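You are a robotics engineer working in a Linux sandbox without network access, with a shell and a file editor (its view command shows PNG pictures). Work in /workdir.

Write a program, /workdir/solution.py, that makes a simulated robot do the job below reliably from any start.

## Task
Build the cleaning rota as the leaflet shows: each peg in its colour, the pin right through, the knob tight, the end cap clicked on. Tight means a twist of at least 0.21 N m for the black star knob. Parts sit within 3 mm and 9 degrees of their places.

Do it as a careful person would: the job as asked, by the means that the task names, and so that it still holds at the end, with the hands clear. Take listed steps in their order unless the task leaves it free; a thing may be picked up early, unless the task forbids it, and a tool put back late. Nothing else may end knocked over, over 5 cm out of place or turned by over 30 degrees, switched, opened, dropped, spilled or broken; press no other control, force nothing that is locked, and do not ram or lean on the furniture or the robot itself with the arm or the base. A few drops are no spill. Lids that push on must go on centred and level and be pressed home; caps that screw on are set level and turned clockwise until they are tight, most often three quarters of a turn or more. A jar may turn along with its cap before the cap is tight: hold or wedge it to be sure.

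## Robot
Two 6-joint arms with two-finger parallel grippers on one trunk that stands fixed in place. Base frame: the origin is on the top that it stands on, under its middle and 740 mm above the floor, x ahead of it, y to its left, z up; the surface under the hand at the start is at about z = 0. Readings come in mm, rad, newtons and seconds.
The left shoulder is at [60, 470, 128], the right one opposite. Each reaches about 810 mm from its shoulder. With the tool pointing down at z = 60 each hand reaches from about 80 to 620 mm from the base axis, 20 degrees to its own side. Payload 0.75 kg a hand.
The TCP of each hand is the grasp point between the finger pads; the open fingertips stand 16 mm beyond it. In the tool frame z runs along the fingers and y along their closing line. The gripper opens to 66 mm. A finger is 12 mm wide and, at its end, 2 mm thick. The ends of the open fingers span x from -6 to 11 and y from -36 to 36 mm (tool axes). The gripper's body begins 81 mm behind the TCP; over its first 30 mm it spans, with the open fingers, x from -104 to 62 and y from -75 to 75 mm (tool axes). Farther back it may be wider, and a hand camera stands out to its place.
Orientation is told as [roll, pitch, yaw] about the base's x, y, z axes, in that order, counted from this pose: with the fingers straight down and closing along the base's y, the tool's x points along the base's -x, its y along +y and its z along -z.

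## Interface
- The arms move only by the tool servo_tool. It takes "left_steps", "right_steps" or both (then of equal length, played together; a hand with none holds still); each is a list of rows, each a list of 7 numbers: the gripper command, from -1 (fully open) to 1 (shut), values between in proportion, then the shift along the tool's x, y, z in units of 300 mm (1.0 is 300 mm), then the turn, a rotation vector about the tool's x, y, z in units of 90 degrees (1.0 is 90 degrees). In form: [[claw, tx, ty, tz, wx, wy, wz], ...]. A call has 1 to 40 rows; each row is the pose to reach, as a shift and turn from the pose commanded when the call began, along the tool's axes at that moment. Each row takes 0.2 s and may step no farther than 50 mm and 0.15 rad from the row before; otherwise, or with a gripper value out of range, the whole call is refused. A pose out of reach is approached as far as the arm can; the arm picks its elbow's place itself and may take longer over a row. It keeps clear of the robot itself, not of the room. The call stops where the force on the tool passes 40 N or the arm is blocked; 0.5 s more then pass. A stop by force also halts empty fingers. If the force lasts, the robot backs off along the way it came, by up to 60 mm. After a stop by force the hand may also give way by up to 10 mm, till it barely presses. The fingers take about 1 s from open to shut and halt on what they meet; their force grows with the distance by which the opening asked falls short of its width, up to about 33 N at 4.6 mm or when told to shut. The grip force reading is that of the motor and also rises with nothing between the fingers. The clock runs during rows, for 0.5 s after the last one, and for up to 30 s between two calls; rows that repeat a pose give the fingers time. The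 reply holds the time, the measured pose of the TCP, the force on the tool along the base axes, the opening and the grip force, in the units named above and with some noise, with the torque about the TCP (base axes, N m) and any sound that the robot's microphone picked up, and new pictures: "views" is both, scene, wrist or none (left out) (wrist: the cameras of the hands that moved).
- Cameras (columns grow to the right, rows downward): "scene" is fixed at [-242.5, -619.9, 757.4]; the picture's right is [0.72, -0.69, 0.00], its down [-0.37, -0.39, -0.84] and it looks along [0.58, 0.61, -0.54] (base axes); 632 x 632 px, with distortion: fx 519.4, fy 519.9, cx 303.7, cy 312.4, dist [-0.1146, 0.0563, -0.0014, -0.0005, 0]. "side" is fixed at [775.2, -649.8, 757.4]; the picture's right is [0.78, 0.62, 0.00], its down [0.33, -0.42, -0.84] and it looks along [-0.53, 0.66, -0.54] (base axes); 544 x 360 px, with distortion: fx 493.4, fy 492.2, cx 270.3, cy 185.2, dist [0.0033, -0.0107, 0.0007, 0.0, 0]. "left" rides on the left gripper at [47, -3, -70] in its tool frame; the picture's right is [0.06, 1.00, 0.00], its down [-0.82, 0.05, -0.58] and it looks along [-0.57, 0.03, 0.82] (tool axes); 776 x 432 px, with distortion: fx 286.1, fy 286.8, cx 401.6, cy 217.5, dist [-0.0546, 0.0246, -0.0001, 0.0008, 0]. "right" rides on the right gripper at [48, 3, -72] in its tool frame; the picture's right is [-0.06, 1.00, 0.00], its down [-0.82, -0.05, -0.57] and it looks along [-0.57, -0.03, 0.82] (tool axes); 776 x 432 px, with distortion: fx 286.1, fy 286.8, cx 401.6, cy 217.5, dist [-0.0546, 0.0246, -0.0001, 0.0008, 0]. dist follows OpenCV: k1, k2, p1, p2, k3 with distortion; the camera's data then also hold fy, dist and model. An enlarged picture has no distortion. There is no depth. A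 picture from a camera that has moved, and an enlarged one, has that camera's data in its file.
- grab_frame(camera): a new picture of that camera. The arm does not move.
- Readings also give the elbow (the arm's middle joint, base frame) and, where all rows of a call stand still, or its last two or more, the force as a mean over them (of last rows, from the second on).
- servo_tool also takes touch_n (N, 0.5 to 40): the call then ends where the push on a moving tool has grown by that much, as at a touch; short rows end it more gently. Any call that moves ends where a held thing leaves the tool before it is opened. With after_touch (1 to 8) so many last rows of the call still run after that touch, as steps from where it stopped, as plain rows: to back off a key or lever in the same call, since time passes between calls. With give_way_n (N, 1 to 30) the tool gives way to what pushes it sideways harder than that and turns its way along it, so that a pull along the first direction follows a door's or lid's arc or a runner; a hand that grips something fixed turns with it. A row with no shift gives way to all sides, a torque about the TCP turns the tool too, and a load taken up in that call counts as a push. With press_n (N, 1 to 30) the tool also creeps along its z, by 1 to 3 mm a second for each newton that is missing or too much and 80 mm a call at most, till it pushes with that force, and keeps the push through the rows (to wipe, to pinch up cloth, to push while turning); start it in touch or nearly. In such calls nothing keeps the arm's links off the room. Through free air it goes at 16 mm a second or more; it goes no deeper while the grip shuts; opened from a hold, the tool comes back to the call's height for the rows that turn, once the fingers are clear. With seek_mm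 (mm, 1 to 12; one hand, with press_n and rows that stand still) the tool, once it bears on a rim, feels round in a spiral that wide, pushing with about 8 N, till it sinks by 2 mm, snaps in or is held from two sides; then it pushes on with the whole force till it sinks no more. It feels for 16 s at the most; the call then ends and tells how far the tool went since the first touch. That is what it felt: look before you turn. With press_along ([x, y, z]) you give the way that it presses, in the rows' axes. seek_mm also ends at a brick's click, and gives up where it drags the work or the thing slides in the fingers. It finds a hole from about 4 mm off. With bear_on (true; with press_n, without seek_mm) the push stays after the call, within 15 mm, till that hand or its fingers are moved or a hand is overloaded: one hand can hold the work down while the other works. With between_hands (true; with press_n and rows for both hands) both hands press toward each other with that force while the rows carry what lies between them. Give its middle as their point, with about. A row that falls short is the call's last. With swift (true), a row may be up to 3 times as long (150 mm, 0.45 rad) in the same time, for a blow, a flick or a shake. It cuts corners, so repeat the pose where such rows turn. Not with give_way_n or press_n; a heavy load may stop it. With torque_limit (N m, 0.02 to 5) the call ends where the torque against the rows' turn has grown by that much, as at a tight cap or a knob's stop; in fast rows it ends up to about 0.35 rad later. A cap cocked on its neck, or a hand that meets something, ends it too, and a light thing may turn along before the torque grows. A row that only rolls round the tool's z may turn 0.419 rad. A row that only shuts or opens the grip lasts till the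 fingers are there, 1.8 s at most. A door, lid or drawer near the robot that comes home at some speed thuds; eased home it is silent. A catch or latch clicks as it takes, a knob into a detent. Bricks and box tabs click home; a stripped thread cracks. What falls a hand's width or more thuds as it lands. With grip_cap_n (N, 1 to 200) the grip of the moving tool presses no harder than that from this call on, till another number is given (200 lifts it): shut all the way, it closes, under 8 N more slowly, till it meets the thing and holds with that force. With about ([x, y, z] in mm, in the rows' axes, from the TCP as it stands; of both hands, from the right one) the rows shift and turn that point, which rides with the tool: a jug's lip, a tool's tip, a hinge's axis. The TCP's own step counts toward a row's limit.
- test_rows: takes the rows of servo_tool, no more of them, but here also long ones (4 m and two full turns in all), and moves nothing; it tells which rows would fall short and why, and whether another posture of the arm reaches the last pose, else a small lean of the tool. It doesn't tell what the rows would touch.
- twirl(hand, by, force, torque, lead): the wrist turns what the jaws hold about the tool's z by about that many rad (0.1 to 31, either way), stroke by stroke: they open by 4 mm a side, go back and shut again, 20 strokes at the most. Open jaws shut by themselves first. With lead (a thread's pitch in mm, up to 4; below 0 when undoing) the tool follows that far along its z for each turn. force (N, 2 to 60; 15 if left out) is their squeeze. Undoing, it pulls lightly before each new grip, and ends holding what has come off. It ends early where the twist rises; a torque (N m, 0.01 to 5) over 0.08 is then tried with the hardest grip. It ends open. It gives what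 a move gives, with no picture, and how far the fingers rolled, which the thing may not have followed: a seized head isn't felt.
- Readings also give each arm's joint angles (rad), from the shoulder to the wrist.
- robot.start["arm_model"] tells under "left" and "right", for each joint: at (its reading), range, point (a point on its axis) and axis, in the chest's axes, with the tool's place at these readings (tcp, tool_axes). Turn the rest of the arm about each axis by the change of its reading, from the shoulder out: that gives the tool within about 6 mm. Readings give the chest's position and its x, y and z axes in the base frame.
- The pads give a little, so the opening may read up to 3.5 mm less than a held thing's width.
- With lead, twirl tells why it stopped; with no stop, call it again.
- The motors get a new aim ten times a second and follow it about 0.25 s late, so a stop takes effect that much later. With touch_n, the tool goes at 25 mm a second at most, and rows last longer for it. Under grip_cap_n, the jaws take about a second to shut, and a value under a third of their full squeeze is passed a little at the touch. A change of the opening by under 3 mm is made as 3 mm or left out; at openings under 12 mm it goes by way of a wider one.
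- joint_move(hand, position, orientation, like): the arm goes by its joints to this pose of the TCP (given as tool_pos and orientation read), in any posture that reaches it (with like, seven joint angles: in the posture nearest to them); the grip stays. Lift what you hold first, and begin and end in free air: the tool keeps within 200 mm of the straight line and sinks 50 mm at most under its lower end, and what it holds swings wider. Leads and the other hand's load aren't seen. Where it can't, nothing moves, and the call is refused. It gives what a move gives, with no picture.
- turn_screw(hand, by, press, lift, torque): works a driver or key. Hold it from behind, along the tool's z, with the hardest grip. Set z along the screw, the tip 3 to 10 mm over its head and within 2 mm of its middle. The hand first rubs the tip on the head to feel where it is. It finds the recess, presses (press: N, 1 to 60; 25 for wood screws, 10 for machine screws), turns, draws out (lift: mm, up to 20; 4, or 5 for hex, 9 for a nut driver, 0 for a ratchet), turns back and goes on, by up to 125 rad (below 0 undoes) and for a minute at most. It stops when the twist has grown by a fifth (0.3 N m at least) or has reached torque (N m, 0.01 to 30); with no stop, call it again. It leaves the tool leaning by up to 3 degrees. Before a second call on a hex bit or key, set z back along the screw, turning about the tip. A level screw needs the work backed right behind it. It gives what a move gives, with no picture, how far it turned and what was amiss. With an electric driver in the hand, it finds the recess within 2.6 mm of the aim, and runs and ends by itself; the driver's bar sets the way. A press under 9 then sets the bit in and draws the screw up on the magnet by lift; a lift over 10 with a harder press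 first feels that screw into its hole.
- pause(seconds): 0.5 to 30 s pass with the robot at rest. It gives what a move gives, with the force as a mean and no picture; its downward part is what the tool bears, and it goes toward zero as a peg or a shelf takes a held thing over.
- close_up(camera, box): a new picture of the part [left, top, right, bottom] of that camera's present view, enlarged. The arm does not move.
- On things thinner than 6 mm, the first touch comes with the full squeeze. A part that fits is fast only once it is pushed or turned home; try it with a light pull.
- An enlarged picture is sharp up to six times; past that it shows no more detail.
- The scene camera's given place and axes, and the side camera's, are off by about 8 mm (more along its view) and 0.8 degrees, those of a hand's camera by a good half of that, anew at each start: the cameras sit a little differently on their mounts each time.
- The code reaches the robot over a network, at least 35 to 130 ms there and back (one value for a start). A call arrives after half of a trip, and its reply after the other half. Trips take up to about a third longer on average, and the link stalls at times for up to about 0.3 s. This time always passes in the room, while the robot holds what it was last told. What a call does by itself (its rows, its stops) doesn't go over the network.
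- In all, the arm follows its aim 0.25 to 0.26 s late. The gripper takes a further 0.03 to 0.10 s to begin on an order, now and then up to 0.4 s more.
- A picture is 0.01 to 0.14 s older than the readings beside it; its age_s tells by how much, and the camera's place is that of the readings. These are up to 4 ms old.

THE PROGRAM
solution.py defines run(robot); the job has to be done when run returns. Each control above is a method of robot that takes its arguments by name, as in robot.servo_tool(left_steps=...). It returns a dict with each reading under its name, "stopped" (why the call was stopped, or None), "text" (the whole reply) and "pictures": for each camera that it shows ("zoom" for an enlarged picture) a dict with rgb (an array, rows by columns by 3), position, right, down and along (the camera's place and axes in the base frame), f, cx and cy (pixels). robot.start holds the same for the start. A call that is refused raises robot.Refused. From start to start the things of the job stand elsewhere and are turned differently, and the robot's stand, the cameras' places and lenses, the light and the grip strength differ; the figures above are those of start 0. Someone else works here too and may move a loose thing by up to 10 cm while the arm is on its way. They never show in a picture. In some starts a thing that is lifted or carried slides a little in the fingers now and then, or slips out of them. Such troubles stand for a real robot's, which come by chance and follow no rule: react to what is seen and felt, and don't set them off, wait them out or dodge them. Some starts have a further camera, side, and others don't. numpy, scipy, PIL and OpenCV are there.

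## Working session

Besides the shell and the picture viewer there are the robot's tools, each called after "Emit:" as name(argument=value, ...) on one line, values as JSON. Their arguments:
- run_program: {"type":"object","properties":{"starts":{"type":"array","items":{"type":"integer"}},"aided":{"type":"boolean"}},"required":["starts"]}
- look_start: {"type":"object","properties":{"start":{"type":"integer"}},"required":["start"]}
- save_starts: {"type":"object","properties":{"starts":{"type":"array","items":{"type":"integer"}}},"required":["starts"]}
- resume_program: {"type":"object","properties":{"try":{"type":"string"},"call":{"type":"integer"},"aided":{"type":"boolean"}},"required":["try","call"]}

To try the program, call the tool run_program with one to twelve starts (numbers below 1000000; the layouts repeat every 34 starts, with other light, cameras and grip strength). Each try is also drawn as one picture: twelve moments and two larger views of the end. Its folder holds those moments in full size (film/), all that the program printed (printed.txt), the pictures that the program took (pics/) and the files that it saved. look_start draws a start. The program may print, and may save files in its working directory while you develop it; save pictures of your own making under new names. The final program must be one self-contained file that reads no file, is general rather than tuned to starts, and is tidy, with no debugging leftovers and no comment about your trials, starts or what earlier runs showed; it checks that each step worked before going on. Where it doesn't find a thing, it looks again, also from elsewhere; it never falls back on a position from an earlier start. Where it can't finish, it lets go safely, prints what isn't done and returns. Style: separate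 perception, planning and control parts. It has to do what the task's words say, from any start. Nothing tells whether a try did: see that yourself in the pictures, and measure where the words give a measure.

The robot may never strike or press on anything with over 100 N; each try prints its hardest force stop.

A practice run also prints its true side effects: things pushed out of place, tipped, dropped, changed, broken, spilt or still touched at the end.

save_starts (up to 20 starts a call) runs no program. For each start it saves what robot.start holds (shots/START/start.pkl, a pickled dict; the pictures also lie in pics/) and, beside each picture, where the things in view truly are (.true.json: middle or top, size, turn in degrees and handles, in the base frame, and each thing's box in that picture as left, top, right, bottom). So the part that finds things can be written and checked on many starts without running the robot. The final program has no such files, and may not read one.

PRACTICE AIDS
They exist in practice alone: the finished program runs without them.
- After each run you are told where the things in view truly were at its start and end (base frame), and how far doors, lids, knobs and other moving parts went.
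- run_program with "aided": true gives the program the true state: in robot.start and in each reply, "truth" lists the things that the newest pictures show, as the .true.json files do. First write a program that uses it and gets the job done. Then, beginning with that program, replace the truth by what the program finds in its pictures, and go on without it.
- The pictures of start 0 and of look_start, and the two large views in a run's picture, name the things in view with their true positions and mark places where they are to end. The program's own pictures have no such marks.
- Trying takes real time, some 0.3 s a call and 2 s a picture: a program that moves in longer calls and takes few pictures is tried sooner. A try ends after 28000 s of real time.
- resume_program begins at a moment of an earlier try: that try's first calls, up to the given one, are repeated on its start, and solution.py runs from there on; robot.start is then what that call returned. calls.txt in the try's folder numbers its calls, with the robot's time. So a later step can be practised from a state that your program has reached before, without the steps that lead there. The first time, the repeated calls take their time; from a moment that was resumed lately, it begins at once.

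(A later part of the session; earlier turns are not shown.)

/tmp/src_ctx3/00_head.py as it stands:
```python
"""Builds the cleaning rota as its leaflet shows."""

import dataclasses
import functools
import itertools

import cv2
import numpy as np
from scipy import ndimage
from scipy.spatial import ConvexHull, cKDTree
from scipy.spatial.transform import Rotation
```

```bash
cd /workdir && wc -l src/* && cat dev/build.sh && ls runs 2>/dev/null | tail -20; ls
```

```text
   19 src/00_head.py
  156 src/10_geometry.py
  171 src/20_parts.py
   68 src/25_kit.py
  176 src/30_views.py
   59 src/35_colour.py
  112 src/40_fit.py
   84 src/45_votes.py
  229 src/50_scene.py
  227 src/60_plan.py
  134 src/70_arm.py
  347 src/80_build.py
 1782 total
#!/bin/bash
# usage: build.sh [extra files...]  (no extra: final)
cd /workdir; cat src/*.py "$@" > solution.py; python3 -m py_compile solution.py && wc -l solution.py
009_start4
010_start0
011_start0
012_start0
013_start0
014_start0
015_start0
016_start0
017_start0
018_start0
019_start0
019_start1
019_start2
019_start3
020_start0
020_start12
020_start2
020_start4
020_start5
020_start7
__pycache__
dev
pics
runs
shots
solution.py
src
start0
```

```bash
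cd /workdir && cat src/80_build*
```

```text
# ======================================================================================
# Control: the job
# ======================================================================================

class Builder:
    """Works through the leaflet with one arm at a time."""

    def __init__(self, robot):
        self.arms = [Arm(robot, side) for side in STATIONS]
        self.hands = [arm.hand for arm in self.arms]
        self.scene = Scene(make_parts(), [arm.chain.shoulder for arm in self.arms])
        self.arm, self.held, self.load = self.arms[1], None, None
        self.surveys, self.calibrated = 0, False

    # ---- moving about

    def use(self, hand):
        if hand is not self.arm.hand:
            self.go(PARKED)
            self.arm = self.arms[self.hands.index(hand)]

    def go(self, goal):
        """Takes the arm round the obstacles to a posture, or to a pose of its tool."""
        arm = self.arm
        body = Body(arm.hand, max(arm.opening, arm.asked_opening), self.scene.obstacles(), self.load)
        route = body.route(arm.angles, goal if goal.ndim == 1 else arm.hand.solve(goal))
        if route is None:
            raise Setback("there is no free way")
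        arm.travel(route)

    def back_off(self):
        """Lifts the hand out of whatever it is at, and off the post if it is near."""
        arm, board = self.arm, self.scene.board.place
        tip = apply(arm.tool, PAD)
        by_post = board is not None and length((tip - board[:3, 3])[:2]) < 90
        rise = (POST_TOP + 35 if by_post else 55) - tip[2]
        if rise > 0:
            arm.slide(rise * UP)

    # ---- looking

    def tour(self, postures):
        """Views from those of the postures that the arm can get to."""
        views, self.arm.asked_opening = [], Arm.WIDE
        for posture in postures:
            with contextlib.suppress(Setback):
                self.go(posture)
                views.append(self.arm.look())
        return views

    def survey(self):
        """Looks over the table with both hands, each time from slightly different places."""
        views, swing = [], (0, 3, -3)[self.surveys % 3]
        self.surveys += 1
        for arm in self.arms[::-1]:
            self.use(arm.hand)
            views += self.tour(station(arm.chain, bearing + swing, *rest) for bearing, *rest in STATIONS[arm.side])
            arm.hand.table = table_colour([view for view in views if view.hand is arm.hand])
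        TRACE("SURVEY", len(views))  # DEV
        if not self.calibrated:
            calibrate(self.hands, views)
            self.scene.find_board(Votes(views))
            calibrate(self.hands, views, self.scene.board.place)
            self.calibrated = True
        votes = Votes(views)
        self.scene.find_board(votes)
        if any(part.built for part in self.scene.parts):
            self.inspect()
        self.scene.take_stock(votes)
        TRACE("found", *["%s %.2f" % (p.name[:3], p.score if p.place is not None else -1) for p in self.scene.parts if not p.built])  # DEV

    def over_post(self, height, roll):
        """Chooses the arm nearest to the post, and gives its posture that points down on it."""
        spot = apply(self.scene.board.place, height * UP)
        self.use(min(self.hands, key=lambda hand: length(hand.chain.shoulder - spot)))
        return above(self.arm.hand, spot, roll)

    def inspect(self):
        """Looks at the rota from three sides. Returns the parts that are no longer in their places."""
        views = self.tour([self.over_post(170, roll) for roll in (-2.0, 0, 2.0)])
        if not views or not self.scene.track(self.scene.board, views):
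            raise Setback("the board is not where it was")
        return self.scene.review(views)

    def sight(self, thing, view, close_up=None):
        """Makes sure of the place of the board or of a built part."""
        screens = [Thing(self.load.shape, view.tool @ self.load.place)] if self.load else []
        if not self.scene.track(thing, [view], screens=screens, close_up=close_up):
            raise Setback(f"the {thing.name} is not where it was")

    def check_load(self, view, close_up=None):
        """Measures how the load sits in the fingers. Returns False if it has slid."""
        if not self.grips(self.held):
            raise Setback("it has slipped in the fingers")
        return track_load(self.load, view, close_up)

    # ---- taking and putting down

    def grips(self, part):
        return -4 < self.arm.opening - part.width < 2

    def take(self, part, transfer):
        arm, grip = self.arm, transfer.grip
        arm.asked_opening = transfer.opening
        self.go(shifted(part.place @ grip, 45 * UP))
        least = (0.4 if part.shape is PIN else 0.33) * 0.75 ** part.doubts(part.middle)
        if not self.scene.track(part, [arm.look()], least):
            part.refuted += (part.middle,)
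            raise Setback("it is not where it was")
        tool = part.place @ grip
        arm.travel(arm.hand.solve(shifted(tool, np.outer([28, 20], UP))))
        for height in (12, 5, 0.3):
            miss = arm.approach(PAD, apply(tool, PAD) + height * UP)
        if miss[2] < -0.8:
            arm.approach(PAD, apply(tool, PAD))
        arm.set_fingers(0)
        held = inverse(arm.tool) @ part.place
        TRACE("  shut", arm.opening, apply(held, apply(grip, PAD)) - PAD, miss)  # DEV
        if not self.grips(part):
            arm.set_fingers(transfer.opening)
            raise Setback("the fingers missed it")
        held[1, 3] -= apply(held, apply(grip, PAD))[1]
        self.held, self.load, part.place, part.handled = part, Thing(part.shape, held), None, True
        arm.slide(35 * UP)
        self.check_load(arm.look())

    def carry(self, places, drop, rise):
        """Brings the load above the handiest of some places, and returns that place."""
        place = handiest(self.held, self.load.place, places, self.arm.hand, self.scene.obstacles(), drop, rise)
        if place is None:
            raise Setback("it cannot be set down as it is held")
        self.go(shifted(place, rise * UP) @ inverse(self.load.place))
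        return place

    def level(self, place, *heights):
        """Turns the load as it is to be at a place, and comes down through some heights above it."""
        self.arm.travel(self.arm.hand.solve(shifted(place, np.outer(heights, UP)) @ inverse(self.load.place)))

    def release(self, place, rise=45):
        self.arm.set_fingers(self.arm.opening + FINGER_ROOM + 1.5)
        self.held.place, self.held, self.load = place, None, None
        self.arm.slide(rise * UP, step=20)

    def put_down(self, places):
        part, place = self.held, self.carry(places, 0, 20)
        track_load(self.load, self.arm.look())
        self.level(place, 16, 8)
        for height in (3, -0.3):
            self.arm.approach(self.load.place[:3, 3], place[:3, 3] + height * UP)
        self.release(place)
        if not self.scene.track(part, [self.arm.look()]):
            raise Setback("it did not stay where it was put")

    def free_hand(self):
        """Gets the hand clear, and puts what it still holds on the table."""
        if not self.held and self.arm.asked_opening < self.arm.opening - 3:
            self.arm.set_fingers(self.arm.opening + FINGER_ROOM)
        self.back_off()
        if self.held and self.arm.opening < 2:
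            self.held = self.load = None
        if self.held:
            part, obstacles = self.held, self.scene.obstacles()
            places = rests(part, self.hands, obstacles)
            if handiest(part, self.load.place, places, self.arm.hand, obstacles, 0, 20) is None:
                places = rests_as_held(self.load, self.hands, obstacles)
            self.put_down(places)

    # ---- fitting

    def line_up(self, closely):
        """Measures the load and what it goes into, from the same view. Returns False if the load has slid."""
        part, view = self.held, self.arm.look()
        close_up = self.arm.close_up(view, apply(view.tool, self.load.middle)) if closely else None
        if not self.check_load(view, close_up):
            return False
        for name in dict.fromkeys(("board", *part.guides)):
            self.sight(self.scene.named[name], view, close_up if name == "disc" else None)
        return True

    def steer(self, height, aside=0.0):
        """Slides the load's foot to its lane at some height. Returns what is left to go."""
        miss = self.arm.approach(self.load.place[:3, 3], self.scene.lane(self.held, height)[:3, 3] + aside)
        TRACE("  down", height, miss, self.arm.push)  # DEV
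        return miss

    def load_height(self):
        """How far the load is above its built place."""
        return (self.arm.tool @ self.load.place - self.scene.goal(self.held, self.held.host))[2, 3]

    def ease_in(self, peg):
        """Lets a peg down only from right over its hole, since a jolt of the loose disc throws pegs out."""
        centred = any(length(self.steer(peg.entry + height)[:2]) < 0.45 for height in (3.5, 2.2, 1))
        return centred and self.steer(peg.drop)[2] > -5

    def lower(self, part, aside):
        """Lowers the load along its lane, entering a little aside of it. Returns False if it is held up."""
        heights = np.linspace(part.entry - 4.5, part.drop, int((part.entry - part.drop) / 8) + 2)
        for height in (part.entry + 2, part.entry - 0.5, *heights):
            if self.steer(height, aside)[2] < -2:
                self.arm.slide(-3 * UP)
                TRACE("  more", self.load_height(), self.arm.push)  # DEV
                if self.load_height() > height + 2:
                    return self.load_height() < part.drop + (9 if part.shape is PIN else 3)
        return True

    def insert(self, part):
        arm, scene = self.arm, self.scene
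        spin = inverse(scene.goal(part)) @ self.carry(scene.goal(part), part.drop, part.entry + 15)
        for attempt in range(8):
            if self.line_up(closely=False):
                self.level(scene.lane(part, part.entry) @ spin, 13, 6.5)
                if self.line_up(closely=part.shape.radius < 35) and (
                        self.ease_in(part) if part.is_peg else self.lower(part, rot(2, 2.4 * attempt)[0] * (attempt > 2))):
                    break
                arm.slide((part.entry + 15 - self.load_height()) * UP)
            self.level(scene.lane(part, part.entry) @ spin, 24, 17)
        else:
            raise Setback("it does not go in")
        self.release(scene.goal(part, part.host), max(45, part.entry - part.drop + 15))
        part.built = True
        if not scene.confirm(part, [arm.look()]) and self.inspect():
            raise Setback("it is not in its place")

    def twist(self, angle, limit):
        """Takes a new grip on the knob and turns it clockwise. Returns whether the twist reached the limit."""
        arm, knob = self.arm, self.scene.named["knob"]
        arm.roll(-ROLL_REACH - arm.angles[5])
        self.sight(self.scene.board, arm.look())
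        target = apply(self.scene.goal(knob), -1.5 * UP)
        for _ in range(3):
            if length(arm.approach(FINGER_END, target)[:2]) < 0.6:
                break
        arm.set_fingers(0)
        stopped = self.grips(knob) and arm.roll(angle, torque_limit=limit)
        TRACE("  twist", angle, stopped, arm.angles[5] + ROLL_REACH, "%.2f" % arm.reply[arm.side + "_ft_torque"][2], arm.opening, target - apply(arm.tool, FINGER_END), np.array(arm.reply[arm.side + "_ft_force"]), truth("knob"), truth("board"))  # DEV
        arm.ease()
        arm.set_fingers(knob.width + 8)
        return stopped

    def tighten(self, knob):
        """Runs the knob down its thread, pulls it up hard, and tests that it then bears more than the twist asked."""
        posture = self.over_post(POST_TOP + 35, -ROLL_REACH)
        self.arm.asked_opening = knob.width + 8
        self.go(posture)
        for _ in range(14):
            if self.twist(2 * ROLL_REACH, 0.12):
                self.twist(0.6, TIGHT + 0.11)
                if self.twist(0.5, TIGHT + 0.02):
                    break
        else:
            raise Setback("it does not get tight")
        self.arm.slide(50 * UP)
        knob.place = self.scene.goal(knob)
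        if not self.scene.confirm(knob, [self.arm.look()]):
            TRACE("KNOB UNCONFIRMED")  # DEV

    def click(self, cap):
        """Presses the cap home with the shut fingertips."""
        posture = self.over_post(POST_TOP + 45, 0)
        arm = self.arm
        arm.asked_opening = 0
        self.go(posture)
        self.sight(self.scene.board, arm.look())
        for height in (12, 6, 2):
            arm.approach(FINGER_TIP, apply(self.scene.goal(cap), (CAP.height + height) * UP))
        for _ in range(16):
            if "snap" in arm.sounds or arm.push > 33:
                break
            arm.slide(-1.5 * UP, FINGER_TIP)
            TRACE("  press", apply(arm.tool, FINGER_TIP) - apply(self.scene.goal(cap), CAP.height * UP), np.array(arm.reply[arm.side + "_ft_force"]))  # DEV
        clicked = "snap" in arm.sounds or arm.push > 33
        arm.ease()
        arm.slide(25 * UP)
        if not clicked:
            raise Setback("it did not click")

    # ---- the whole job

    def install(self, part):
        for _ in range(5):
            if part.built:
                break
            if part.place is None:
                raise Setback("it is not to be seen")
            transfer = plan_transfer(part, self.scene.goal(part), self.hands, self.scene.obstacles(part))
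            if transfer is None:
                raise Setback("the fingers cannot get at it")
            self.use(transfer.hand)
            TRACE(part.name.upper(), self.arm.side, np.degrees(np.arctan2(transfer.grip[2, 0], -transfer.grip[2, 2])), transfer.cost, "relay" * (transfer.rest is not None), STATE(self))  # DEV
            self.take(part, transfer)
            self.arm.sounds = ""
            if transfer.rest is None:
                self.insert(part)
            else:
                self.put_down(transfer.rest)
        else:
            raise Setback("no grip on it suits its place")
        if part.shape is KNOB:
            self.tighten(part)
        if part.shape is CAP:
            self.click(part)
        part.done = True

    def next_part(self):
        """The first part that is not done. The pegs go in so that the disc stays balanced; a troublesome one waits."""
        todo = [part for part in self.scene.parts if not part.done]
        if todo and todo[0].is_peg:
            weight = LOCK / 2 + sum(part.goal for part in self.scene.parts if part.is_peg and part.done)
            return min((part for part in todo if part.is_peg),
                       key=lambda part: (part.setbacks > 1, length((weight + part.goal)[:2])))
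        return todo[0] if todo else None

    def build(self):
        """After every setback, frees the hand and takes stock of the table anew."""
        for _ in range(16):
            part = self.scene.board
            try:
                self.free_hand()
                self.survey()
                while part := self.next_part():
                    self.install(part)
                    upcoming = self.next_part()
                    if (upcoming is None or part.is_peg and not upcoming.is_peg) and self.inspect():
                        raise Setback("not everything has stayed in its place")
                return
            except Setback as setback:
                print(f"{part.name}: {setback}")
                TRACE("SETBACK", part.name, setback)  # DEV
                part.setbacks += 1
                if part.setbacks > GIVE_UP:
                    return

    def finish(self):
        for step in (self.free_hand, lambda: self.go(PARKED)):
            with contextlib.suppress(Setback):
                step()
        undone = [part.name for part in self.scene.parts if not part.done]
        print("Not done: " + ", ".join(undone) if undone else "The rota is built.")


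def run(robot):
    builder = Builder(robot)
    RESUME(builder)  # DEV
    builder.build()
    builder.finish()
```

```bash
cd /workdir && cat src/00_head.py src/10_geometry.py src/20_parts.py src/25_kit.py
```

```text
"""Builds the cleaning rota as its leaflet shows."""

import contextlib
import copy  # DEV
import dataclasses
import functools
import itertools

import cv2
import numpy as np
from scipy import ndimage
from scipy.spatial import ConvexHull, cKDTree
from scipy.spatial.transform import Rotation


class Setback(Exception):
    """A step did not go as it should."""


# ======================================================================================
# Geometry and kinematics (lengths in mm, angles in rad, poses as 4 x 4 matrices)
# ======================================================================================

UP = np.array([0.0, 0.0, 1.0])
TOOL_DOWN = np.diag([-1.0, 1.0, -1.0])


def unit(v):
    v = np.asarray(v, float)
    return v / np.maximum(length(v)[..., None], 1e-12)


def length(v):
    return np.sqrt(np.einsum("...i,...i", v, v))


def wrap(angle):
    return (angle + np.pi) % (2 * np.pi) - np.pi


def heading(v):
    return np.arctan2(v[..., 1], v[..., 0])


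def rot(axis, angle):
    """Rotation matrices about a coordinate axis (0, 1 or 2)."""
    angle = np.asarray(angle, float)
    i, j = (axis + 1) % 3, (axis + 2) % 3
    m = np.zeros(angle.shape + (3, 3))
    m[..., axis, axis] = 1
    m[..., i, i] = m[..., j, j] = np.cos(angle)
    m[..., j, i] = np.sin(angle)
    m[..., i, j] = -m[..., j, i]
    return m


def rot_of(vector):
    return cv2.Rodrigues(np.asarray(vector, float))[0]


def vector_of(rotation):
    return Rotation.from_matrix(rotation).as_rotvec()


def angle_of(cosine):
    return np.arccos(np.clip(cosine, -1, 1))


def pose(position=(0, 0, 0), rotation=np.eye(3)):
    position, rotation = np.asarray(position, float), np.asarray(rotation, float)
    m = np.zeros(np.broadcast_shapes(position.shape[:-1], rotation.shape[:-2]) + (4, 4))
    m[..., :3, :3], m[..., :3, 3], m[..., 3, 3] = rotation, position, 1
    return m


def inverse(p):
    back = np.swapaxes(p[..., :3, :3], -1, -2)
    return pose(-(back @ p[..., :3, 3:])[..., 0], back)


def trued(p):
    """The pose without the rounding errors that pile up in products."""
    return pose(p[:3, 3], rot_of(vector_of(p[:3, :3])))


def apply(p, points):
    return np.asarray(points, float) @ p[:3, :3].T + p[:3, 3]


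def shifted(p, shift):
    return pose(p[..., :3, 3] + shift, p[..., :3, :3])


def turned(p, rotation, about):
    """Pose p after a rotation about a point, both given in p's parent frame."""
    return pose(about - rotation @ about, rotation) @ p


class Chain:
    """Closed-form kinematics of one arm: waist, shoulder, elbow and a spherical wrist."""

    JOINTS = [0, 1, 3, 4, 5, 6]

    def __init__(self, model, chest):
        at, limits, point, axis = (np.array(model[key])[self.JOINTS]
                                   for key in ("at", "range", "point", "axis"))
        upper, fore, hand = point[2] - point[1], point[4] - point[2], model["tcp"] - point[4]
        self.sign = np.sign([axis[0, 2], 1, 1, axis[3] @ fore, 1, axis[5] @ hand])
        self.low, self.high = np.sort(limits * self.sign[:, None]).T
        self.shoulder = point[1] + np.round(chest)
        self.upper, self.fore, self.hand = length(upper), length(fore), length(hand)
        self.bend = np.arctan2(upper @ np.cross(axis[1], UP), upper[2]) - at[1]

    def skeleton(self, q):
        """Elbow, wrist, the six joint axes and the tool's pose."""
        q = np.moveaxis(np.asarray(q, float), -1, 0)
        waist = rot(2, q[0])
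        elbow = self.shoulder + self.upper * (waist @ rot(1, q[1] + self.bend))[..., 2]
        fore = waist @ rot(1, q[1] + q[2] - np.pi / 2) @ rot(0, q[3])
        wrist = elbow + self.fore * fore[..., 0]
        tool = fore @ rot(1, q[4] + np.pi / 2) @ rot(2, q[5])
        axes = np.stack([waist[..., 2], waist[..., 1], waist[..., 1],
                         fore[..., 0], fore[..., 1], tool[..., 2]], -2)
        return elbow, wrist, axes, pose(wrist + self.hand * tool[..., 2], tool)

    def forward(self, q):
        return self.skeleton(q)[3]

    def stretch(self, q):
        """The distance from shoulder to wrist, as a share of the greatest."""
        return abs(self.upper + self.fore * np.exp(1j * (q[..., 2] - self.bend))) / (self.upper + self.fore)

    def jacobian(self, q, point=(0, 0, 0)):
        """Shift of a point of the tool (rows 0-2) and turn of the tool (rows 3-5) per joint."""
        elbow, wrist, axes, tool = self.skeleton(q)
        pivots = np.array([self.shoulder, self.shoulder, elbow, wrist, wrist, wrist])
        return np.vstack([np.cross(axes, apply(tool, point) - pivots).T, axes.T])

    def load(self, q):
        """Rough torque of the arm's own weight about each joint, in N m."""
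        elbow, wrist, axes, tool = self.skeleton(q)
        hand = wrist + 100 * tool[..., :3, 2] - 15 * tool[..., :3, 0]
        at_wrist = 0.96 * (hand - wrist)
        at_elbow = at_wrist + 1.42 * (wrist - elbow)
        at_shoulder = at_elbow + 2.25 * (elbow - self.shoulder)
        moments = np.stack([at_shoulder] * 2 + [at_elbow] + [at_wrist] * 3, -2)
        return 9.81e-3 * (np.cross(moments, -UP) * axes).sum(-1)

    def solve(self, tool):
        """Joint angles with the elbow up and the wrist bent forward; NaN where out of reach."""
        reach = tool[..., :3, 3] - self.hand * tool[..., :3, 2] - self.shoulder
        far = length(reach)
        with np.errstate(invalid="ignore"):
            lift = np.arccos((self.upper ** 2 + far ** 2 - self.fore ** 2) / (2 * self.upper * far))
            drop = np.arccos((self.fore ** 2 + far ** 2 - self.upper ** 2) / (2 * self.fore * far))
        waist, slope = heading(reach), np.arccos(reach[..., 2] / far)
        fore = rot(2, waist) @ rot(1, slope + drop - np.pi / 2)
        m = np.swapaxes(fore, -1, -2) @ tool[..., :3, :3]
        shoulder = slope - lift - self.bend
        return np.stack([waist, shoulder, slope + drop - shoulder,
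                         np.arctan2(m[..., 1, 2], -m[..., 2, 2]),
                         angle_of(m[..., 0, 2]),
                         np.arctan2(m[..., 0, 1], -m[..., 0, 0])], -1)

    def read(self, angles, position, orientation):
        """Joint angles, sharpened with the tool's pose, which is reported more finely."""
        q = np.array(angles)[self.JOINTS] * self.sign
        tool = self.forward(q)
        rotation = Rotation.from_euler("xyz", orientation).as_matrix() @ TOOL_DOWN
        miss = np.r_[position - tool[:3, 3], vector_of(rotation @ tool[:3, :3].T), np.zeros(6)]
        noise = np.repeat([0.12, 7e-4, 6e-4, 6e-4], 3)
        rows = np.vstack([self.jacobian(q), np.eye(6)]) / noise[:, None]
        return q + np.linalg.lstsq(rows, miss / noise, rcond=None)[0]



# ======================================================================================
# The kit: shapes in their built attitude, with the origin at the foot of the axis
# ======================================================================================

class Solid:
    """A convex piece of a shape. Only painted pieces are looked for in pictures."""

    def __init__(self, corners, paint=None):
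        self.hull, self.paint = ConvexHull(corners), paint
        self.corners = self.hull.points[self.hull.vertices]
        self.planes = np.unique(self.hull.equations.round(5), axis=0).T.astype(np.float32)

    def beyond(self, points):
        return points @ self.planes[:3] + self.planes[3]

    def hides(self, eye, points, margin):
        """Whether the piece, grown by the margin, lies between the eye and each point."""
        here, there = self.beyond(points) - margin, self.beyond(eye) - margin
        crossing = here / (here - there + 1e-9)
        return (np.where(here >= there, crossing, 0).max(1, initial=0)
                < np.where(here < there, crossing, 1).min(1, initial=1))

    def skin(self, spacing):
        """Points all over the surface."""
        points = []
        for face in self.hull.points[self.hull.simplices]:
            a, b, c = np.roll(face, 1 - length(face - np.roll(face, -1, 0)).argmin(), 0)
            side = np.linspace(b, c, int(2 * length(c - b) / spacing) + 2)
            points.append(np.linspace(side, a, int(2 * length(side - a).max() / spacing) + 2).reshape(-1, 3))
        points = np.vstack([self.corners] + points)
        return points[np.unique(points // spacing, axis=0, return_index=True)[1]]


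class Shape:
    """Convex pieces, and marks on them: anticlockwise loops, each with the paint inside it."""

    def __init__(self, solids, marks=(), spacing=3.0):
        self.solids, self.marks, self.spacing = solids, list(marks), spacing
        self.corners = np.vstack([solid.corners for solid in solids])
        self.middle = (self.corners.min(0) + self.corners.max(0)) / 2
        self.radius = length(self.corners - self.middle).max()
        self.height = self.corners[:, 2].max()

    def skin(self):
        return np.vstack([solid.skin(self.spacing) for solid in self.solids])

    def rims(self, place, project, spacing):
        """Points, directions and paints along the marks and round the painted pieces as seen."""
        loops = [(apply(place, loop), paint) for loop, paint in self.marks]
        for solid in self.solids:
            if solid.paint:
                corners = apply(place, solid.corners)
                rim = cv2.convexHull(project(corners).astype(np.float32), None, True, False)
                loops.append((corners[rim[:, 0]], solid.paint))
        found = []
        for loop, paint in loops:
            sides = np.diff(loop, axis=0, append=loop[:1])
            run = np.r_[0, np.cumsum(length(sides))]
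            count = int(min(max(run[-1] / spacing, 8), 120))
            share, side = np.modf(np.interp((np.arange(count) + 0.5) / count * run[-1], run, range(len(run))))
            side = side.astype(int)
            found.append((loop[side] + share[:, None] * sides[side], sides[side], [PAINTS.index(paint)] * count))
        return map(np.concatenate, zip(*found))

    def resting(self, tilt):
        """The pose in which the shape rests on level ground, tilted by so many degrees."""
        rotation = rot(0, np.radians(tilt))
        return pose(-(rotation @ self.middle) * [1, 1, 0] - (self.corners @ rotation[2]).min() * UP, rotation)

    def hides(self, place, eye, points, margin):
        """Whether the shape, at this place, lies between the eye and each point."""
        middle = apply(place, self.middle) - eye
        hidden = middle @ middle - (unit(points - eye) @ middle) ** 2 < (self.radius + 2) ** 2
        if hidden.any():
            eye, points = ((spot - place[:3, 3]) @ place[:3, :3] for spot in (eye, points[hidden]))
            hidden[hidden] = np.any([solid.hides(eye, points, margin) for solid in self.solids], 0)
        return hidden


class Thing:
    def __init__(self, shape, place=np.eye(4)):
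        self.shape, self.place = shape, place

    @property
    def middle(self):
        return apply(self.place, self.shape.middle)


def clearance(things, points, limit=60.0):
    """How far each point stays from the nearest of the things, up to a limit; negative inside."""
    flat = points.reshape(-1, 3)
    gaps, low, high = np.full(len(flat), limit), flat.min(0, initial=1e9), flat.max(0, initial=-1e9)
    for thing in things:
        corners = apply(thing.place, thing.shape.corners)
        first, last = corners.min(0) - limit, corners.max(0) + limit
        if (first < high).all() and (last > low).all():
            near = np.flatnonzero(flat[:, 2] < last[2])
            for axis in (1, 0):
                near = near[abs(flat[near, axis] - (first + last)[axis] / 2) < (last - first)[axis] / 2]
            local = apply(inverse(thing.place), flat[near]).astype(np.float32)
            gaps[near] = np.min([gaps[near]] + [solid.beyond(local).max(1) for solid in thing.shape.solids], 0)
    return gaps.reshape(points.shape[:-1])


def circle(radius, z, at=(0, 0)):
    angles = np.linspace(0, 2 * np.pi, 8 * int(2.5 + radius / 8), endpoint=False)
    return rot(2, angles) @ [radius, 0, 0] + [at[0], at[1], z]


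def oblong(x0, x1, y0, y1, z):
    return np.array([[x0, y0, z], [x1, y0, z], [x1, y1, z], [x0, y1, z]], float)


def lathed(profile, paint=None, at=(0, 0)):
    return Solid(np.vstack([circle(radius, z, at) for radius, z in profile]), paint)


def prism(foot, height, paint=None):
    return Solid(np.vstack([foot, foot + height * UP]), paint)


COLOURS = ["red", "orange", "yellow", "green", "blue", "purple", "black", "white"]
BOARD_TOP, DISC_TOP, POST_TOP, RACK_TOP, BLOCK_TOP = 18.0, 12.0, 110.0, 22.0, 30.0
LOCK = np.array([0.0, -33.0, 0.0])
SLOT = np.array([0.0, 123.0, BOARD_TOP])
SLOT_DEPTH = 10.0
RINGS = rot(2, np.radians(67.5 - 45 * np.arange(8))) @ [58.0, 0.0, 0.0]
RACK_HOLES = np.array([(x, y, 6.0) for x in (-69, -23, 23, 69) for y in (-24, 24)])
ARROW = np.array([[11, 13, 0], [-11, 13, 0], [-11, -40, 0], [0, -62, 0], [11, -40, 0]], float)

BOARD = Shape(
    [prism(oblong(-115, 115, -115, 135, 0), BOARD_TOP), lathed([(4, 18), (4, 108), (3, POST_TOP)]),
     lathed([(8.5, 18), (8.5, 25)], "red", LOCK), prism(oblong(-55, 55, -7.2, 7.2, 0) + SLOT, SLOT_DEPTH)],
    [(oblong(-110, 110, -110, 110, BOARD_TOP), "cream")]
    + [(oblong(75, 106, -0.6, 0.6, BOARD_TOP) @ turn, "ink") for turn in rot(2, np.arange(8) * np.pi / 4)])
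DISC = Shape(
    [lathed([(78, 0), (78, DISC_TOP)], "wood"), lathed([(15, DISC_TOP), (15, 28)])],
    [(circle(16, DISC_TOP, at), paint) for at, paint in zip(RINGS, COLOURS)]
    + [(circle(8, DISC_TOP, LOCK), "red"), (circle(4.8, 28), "ink")])
SPACER = Shape([lathed([(16, 0), (16, 8)])], [(circle(16, 8), "white"), (circle(4.7, 8), "ink")])
POINTER = Shape([prism(ARROW, 8, "red")], [(circle(4.9, 8), None), (circle(4.9, 8, LOCK), None)])
PIN = Shape([lathed([(3.2, 0), (4, 1), (4, 43)], "steel"), lathed([(7.85, 57), (5.9, 59)], "steel"),
             lathed([(7.85, 43), (7.85, 57)], "steel")], [(circle(5.9, 59), None)])
COLLAR = Shape([lathed([(9.5, 0), (9.5, 20)], "black")], [(circle(5.4, 20), "ink")])
KNOB = Shape([lathed([(14.6, 0), (14.6, 15)], "black")], [(circle(4.2, 15), "ink")])
CAP = Shape([lathed([(8, 0), (8, 11.4), (5.6, 15.3)], "blue")], [(circle(4.2, 0)[::-1], "ink")])
PLATE = Shape([prism(oblong(-50, 50, -3, 3, 0), 45, "teal")])
PEGS = {paint: Shape([lathed([(4.5, 0), (5.5, 1), (5.5, 16)], "wood"),
                      lathed([(10.5, 16), (10.5, 37), (9, 39)], paint)], [(circle(9, 39), None)])
        for paint in COLOURS}
RACK = Shape([prism(oblong(-90, 90, -45, 45, 0), RACK_TOP, "wood")])
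STAND = Shape([prism(oblong(-58, 58, -18, 18, 0), 8, "wood"), prism(oblong(-58, 58, -7.5, 7.5, 8), 10)])
STAND_WITH_PLATE = Shape(STAND.solids + [prism(oblong(-50, 50, -3, 3, 8), 45, "teal")])
BLOCK = Shape([prism(oblong(-20, 20, -20, 20, 0), BLOCK_TOP, "wood")], [(circle(4.6, BLOCK_TOP), "ink")])

# Sections of a finger, in tool axes: z, lowest and highest x, inner and outer y past half the opening.
FINGER = np.array([[16, -3, 7, 0.5, 2.5], [0, -8, 11.5, 0.5, 8], [-25, -18, 17.5, 2.5, 19],
                   [-36, -23, 20, 3.5, 25], [-45, -28, 28, 4, 29], [-58, -28, 28, 5, 29],
                   [-74, -21, 20, 5, 29]])

PAD = np.array([2.0, 0.0, 11.0])            # between the pads, where small things are held
FINGER_TIP = np.array([2.0, 0.0, 16.0])     # between the middles of the fingers' ends
FINGER_END = np.array([0.0, 0.0, 16.0])     # on the axis of the last joint, level with the fingers' ends


def finger_pieces(opening):
    sections = np.array([[[(x, side * (y + opening / 2), z) for x in (x0, x1) for y in (y0, y1)]
                          for z, x0, x1, y0, y1 in FINGER] for side in (-1, 1)])
    return np.concatenate([sections[:, 1:], sections[:, :-1]], 2).reshape(-1, 8, 3)


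SEATS = {"rack": RACK_HOLES, "stand": [8 * UP], "block": [5.5 * UP]}
TIGHT = 0.21


@dataclasses.dataclass(eq=False)
class Part(Thing):
    name: str
    shape: Shape
    tilts: tuple = (0,)                 # attitudes that it may be found in, in degrees from upright
    holder: str = None                  # the holder that is made for it
    goal: tuple = (0, 0, 0)             # its built place, on the board
    entry: float = 0.0                  # how far above that place it begins to engage
    drop: float = 0.0                   # how far above that place it is let go
    guides: tuple = ("board",)          # what takes it, and what else it passes through
    width: float = 0.0                  # between the fingers
    hold: tuple = (0, 0, 0)             # the lowest point that the fingertips reach
    pitch: int = 30                     # by how many degrees the fingers may point off its axis
    yaws: tuple = ()                    # the closing directions that suit it, unless it is round
    play: tuple = (0.7, 0.7, 1.5, 1.5, 1.5, 1.5)    # how it may shift and turn (degrees) once it is built
    place: np.ndarray = None
    handled: bool = False               # it has been picked up
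    built: bool = False                 # it sits on the board
    done: bool = False                  # and is fastened, if it has to be
    setbacks: int = 0
    refuted: tuple = ()                 # spots where a closer look did not show it

    @property
    def postures(self):
        return [self.shape.resting(tilt) for tilt in self.tilts]

    @property
    def is_peg(self):
        return self.holder == "rack"

    @property
    def host(self):
        return self.guides[0]

    @property
    def captive(self):
        """Whether it goes in too deep to be jolted out again."""
        return self.entry > 20

    def doubts(self, spot):
        return sum(length(spot - refuted) < 12 for refuted in self.refuted)


def make_parts():
    """The parts in the leaflet's order."""
    pegs = [Part(paint + " peg", PEGS[paint], (0, 90, 180), "rack", ring + 22 * UP, entry=16, drop=1.5,
                 guides=("disc",), width=21, hold=21 * UP, pitch=180) for paint, ring in zip(COLOURS, RINGS)]
    return [
        Part("spacer", SPACER, goal=18 * UP, entry=92, drop=14, width=32, hold=1.2 * UP),
        Part("disc", DISC, goal=26 * UP, entry=84, drop=1, width=29, hold=14 * UP, pitch=15,
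             yaws=tuple(np.arange(22.5, 360, 45)), play=(0.8, 0.8, 0.7, 0.2, 0.2, 2.5)),
        Part("pointer", POINTER, goal=54 * UP, entry=56, drop=0.3, width=22, hold=(0, -16, 1.2), yaws=(90, -90),
             play=(0.6, 0.6, 1, 3.5, 1.5, 3.5)),
        Part("pin", PIN, (84.5, 180, 38, 60), "block", LOCK + 19 * UP, entry=43, drop=6,
             guides=("board", "disc", "pointer"), width=16, hold=44.5 * UP, pitch=137),
        *pegs,
        Part("collar", COLLAR, (0, 90), goal=62 * UP, entry=48, drop=4, width=19, hold=4 * UP, pitch=137),
        Part("knob", KNOB, (0, 90), goal=82 * UP, entry=28, drop=8, width=29, hold=2.5 * UP, pitch=60,
             play=(0.5, 0.5, 3, 1, 1, 0)),
        Part("cap", CAP, (0, 90, 180), goal=101.5 * UP, entry=8.5, drop=1.5, width=16, hold=2 * UP, pitch=143),
        Part("plate", PLATE, (0, 90), "stand", SLOT, entry=SLOT_DEPTH, drop=1,
             width=6, hold=27 * UP, pitch=45, yaws=(0, 180))]
```

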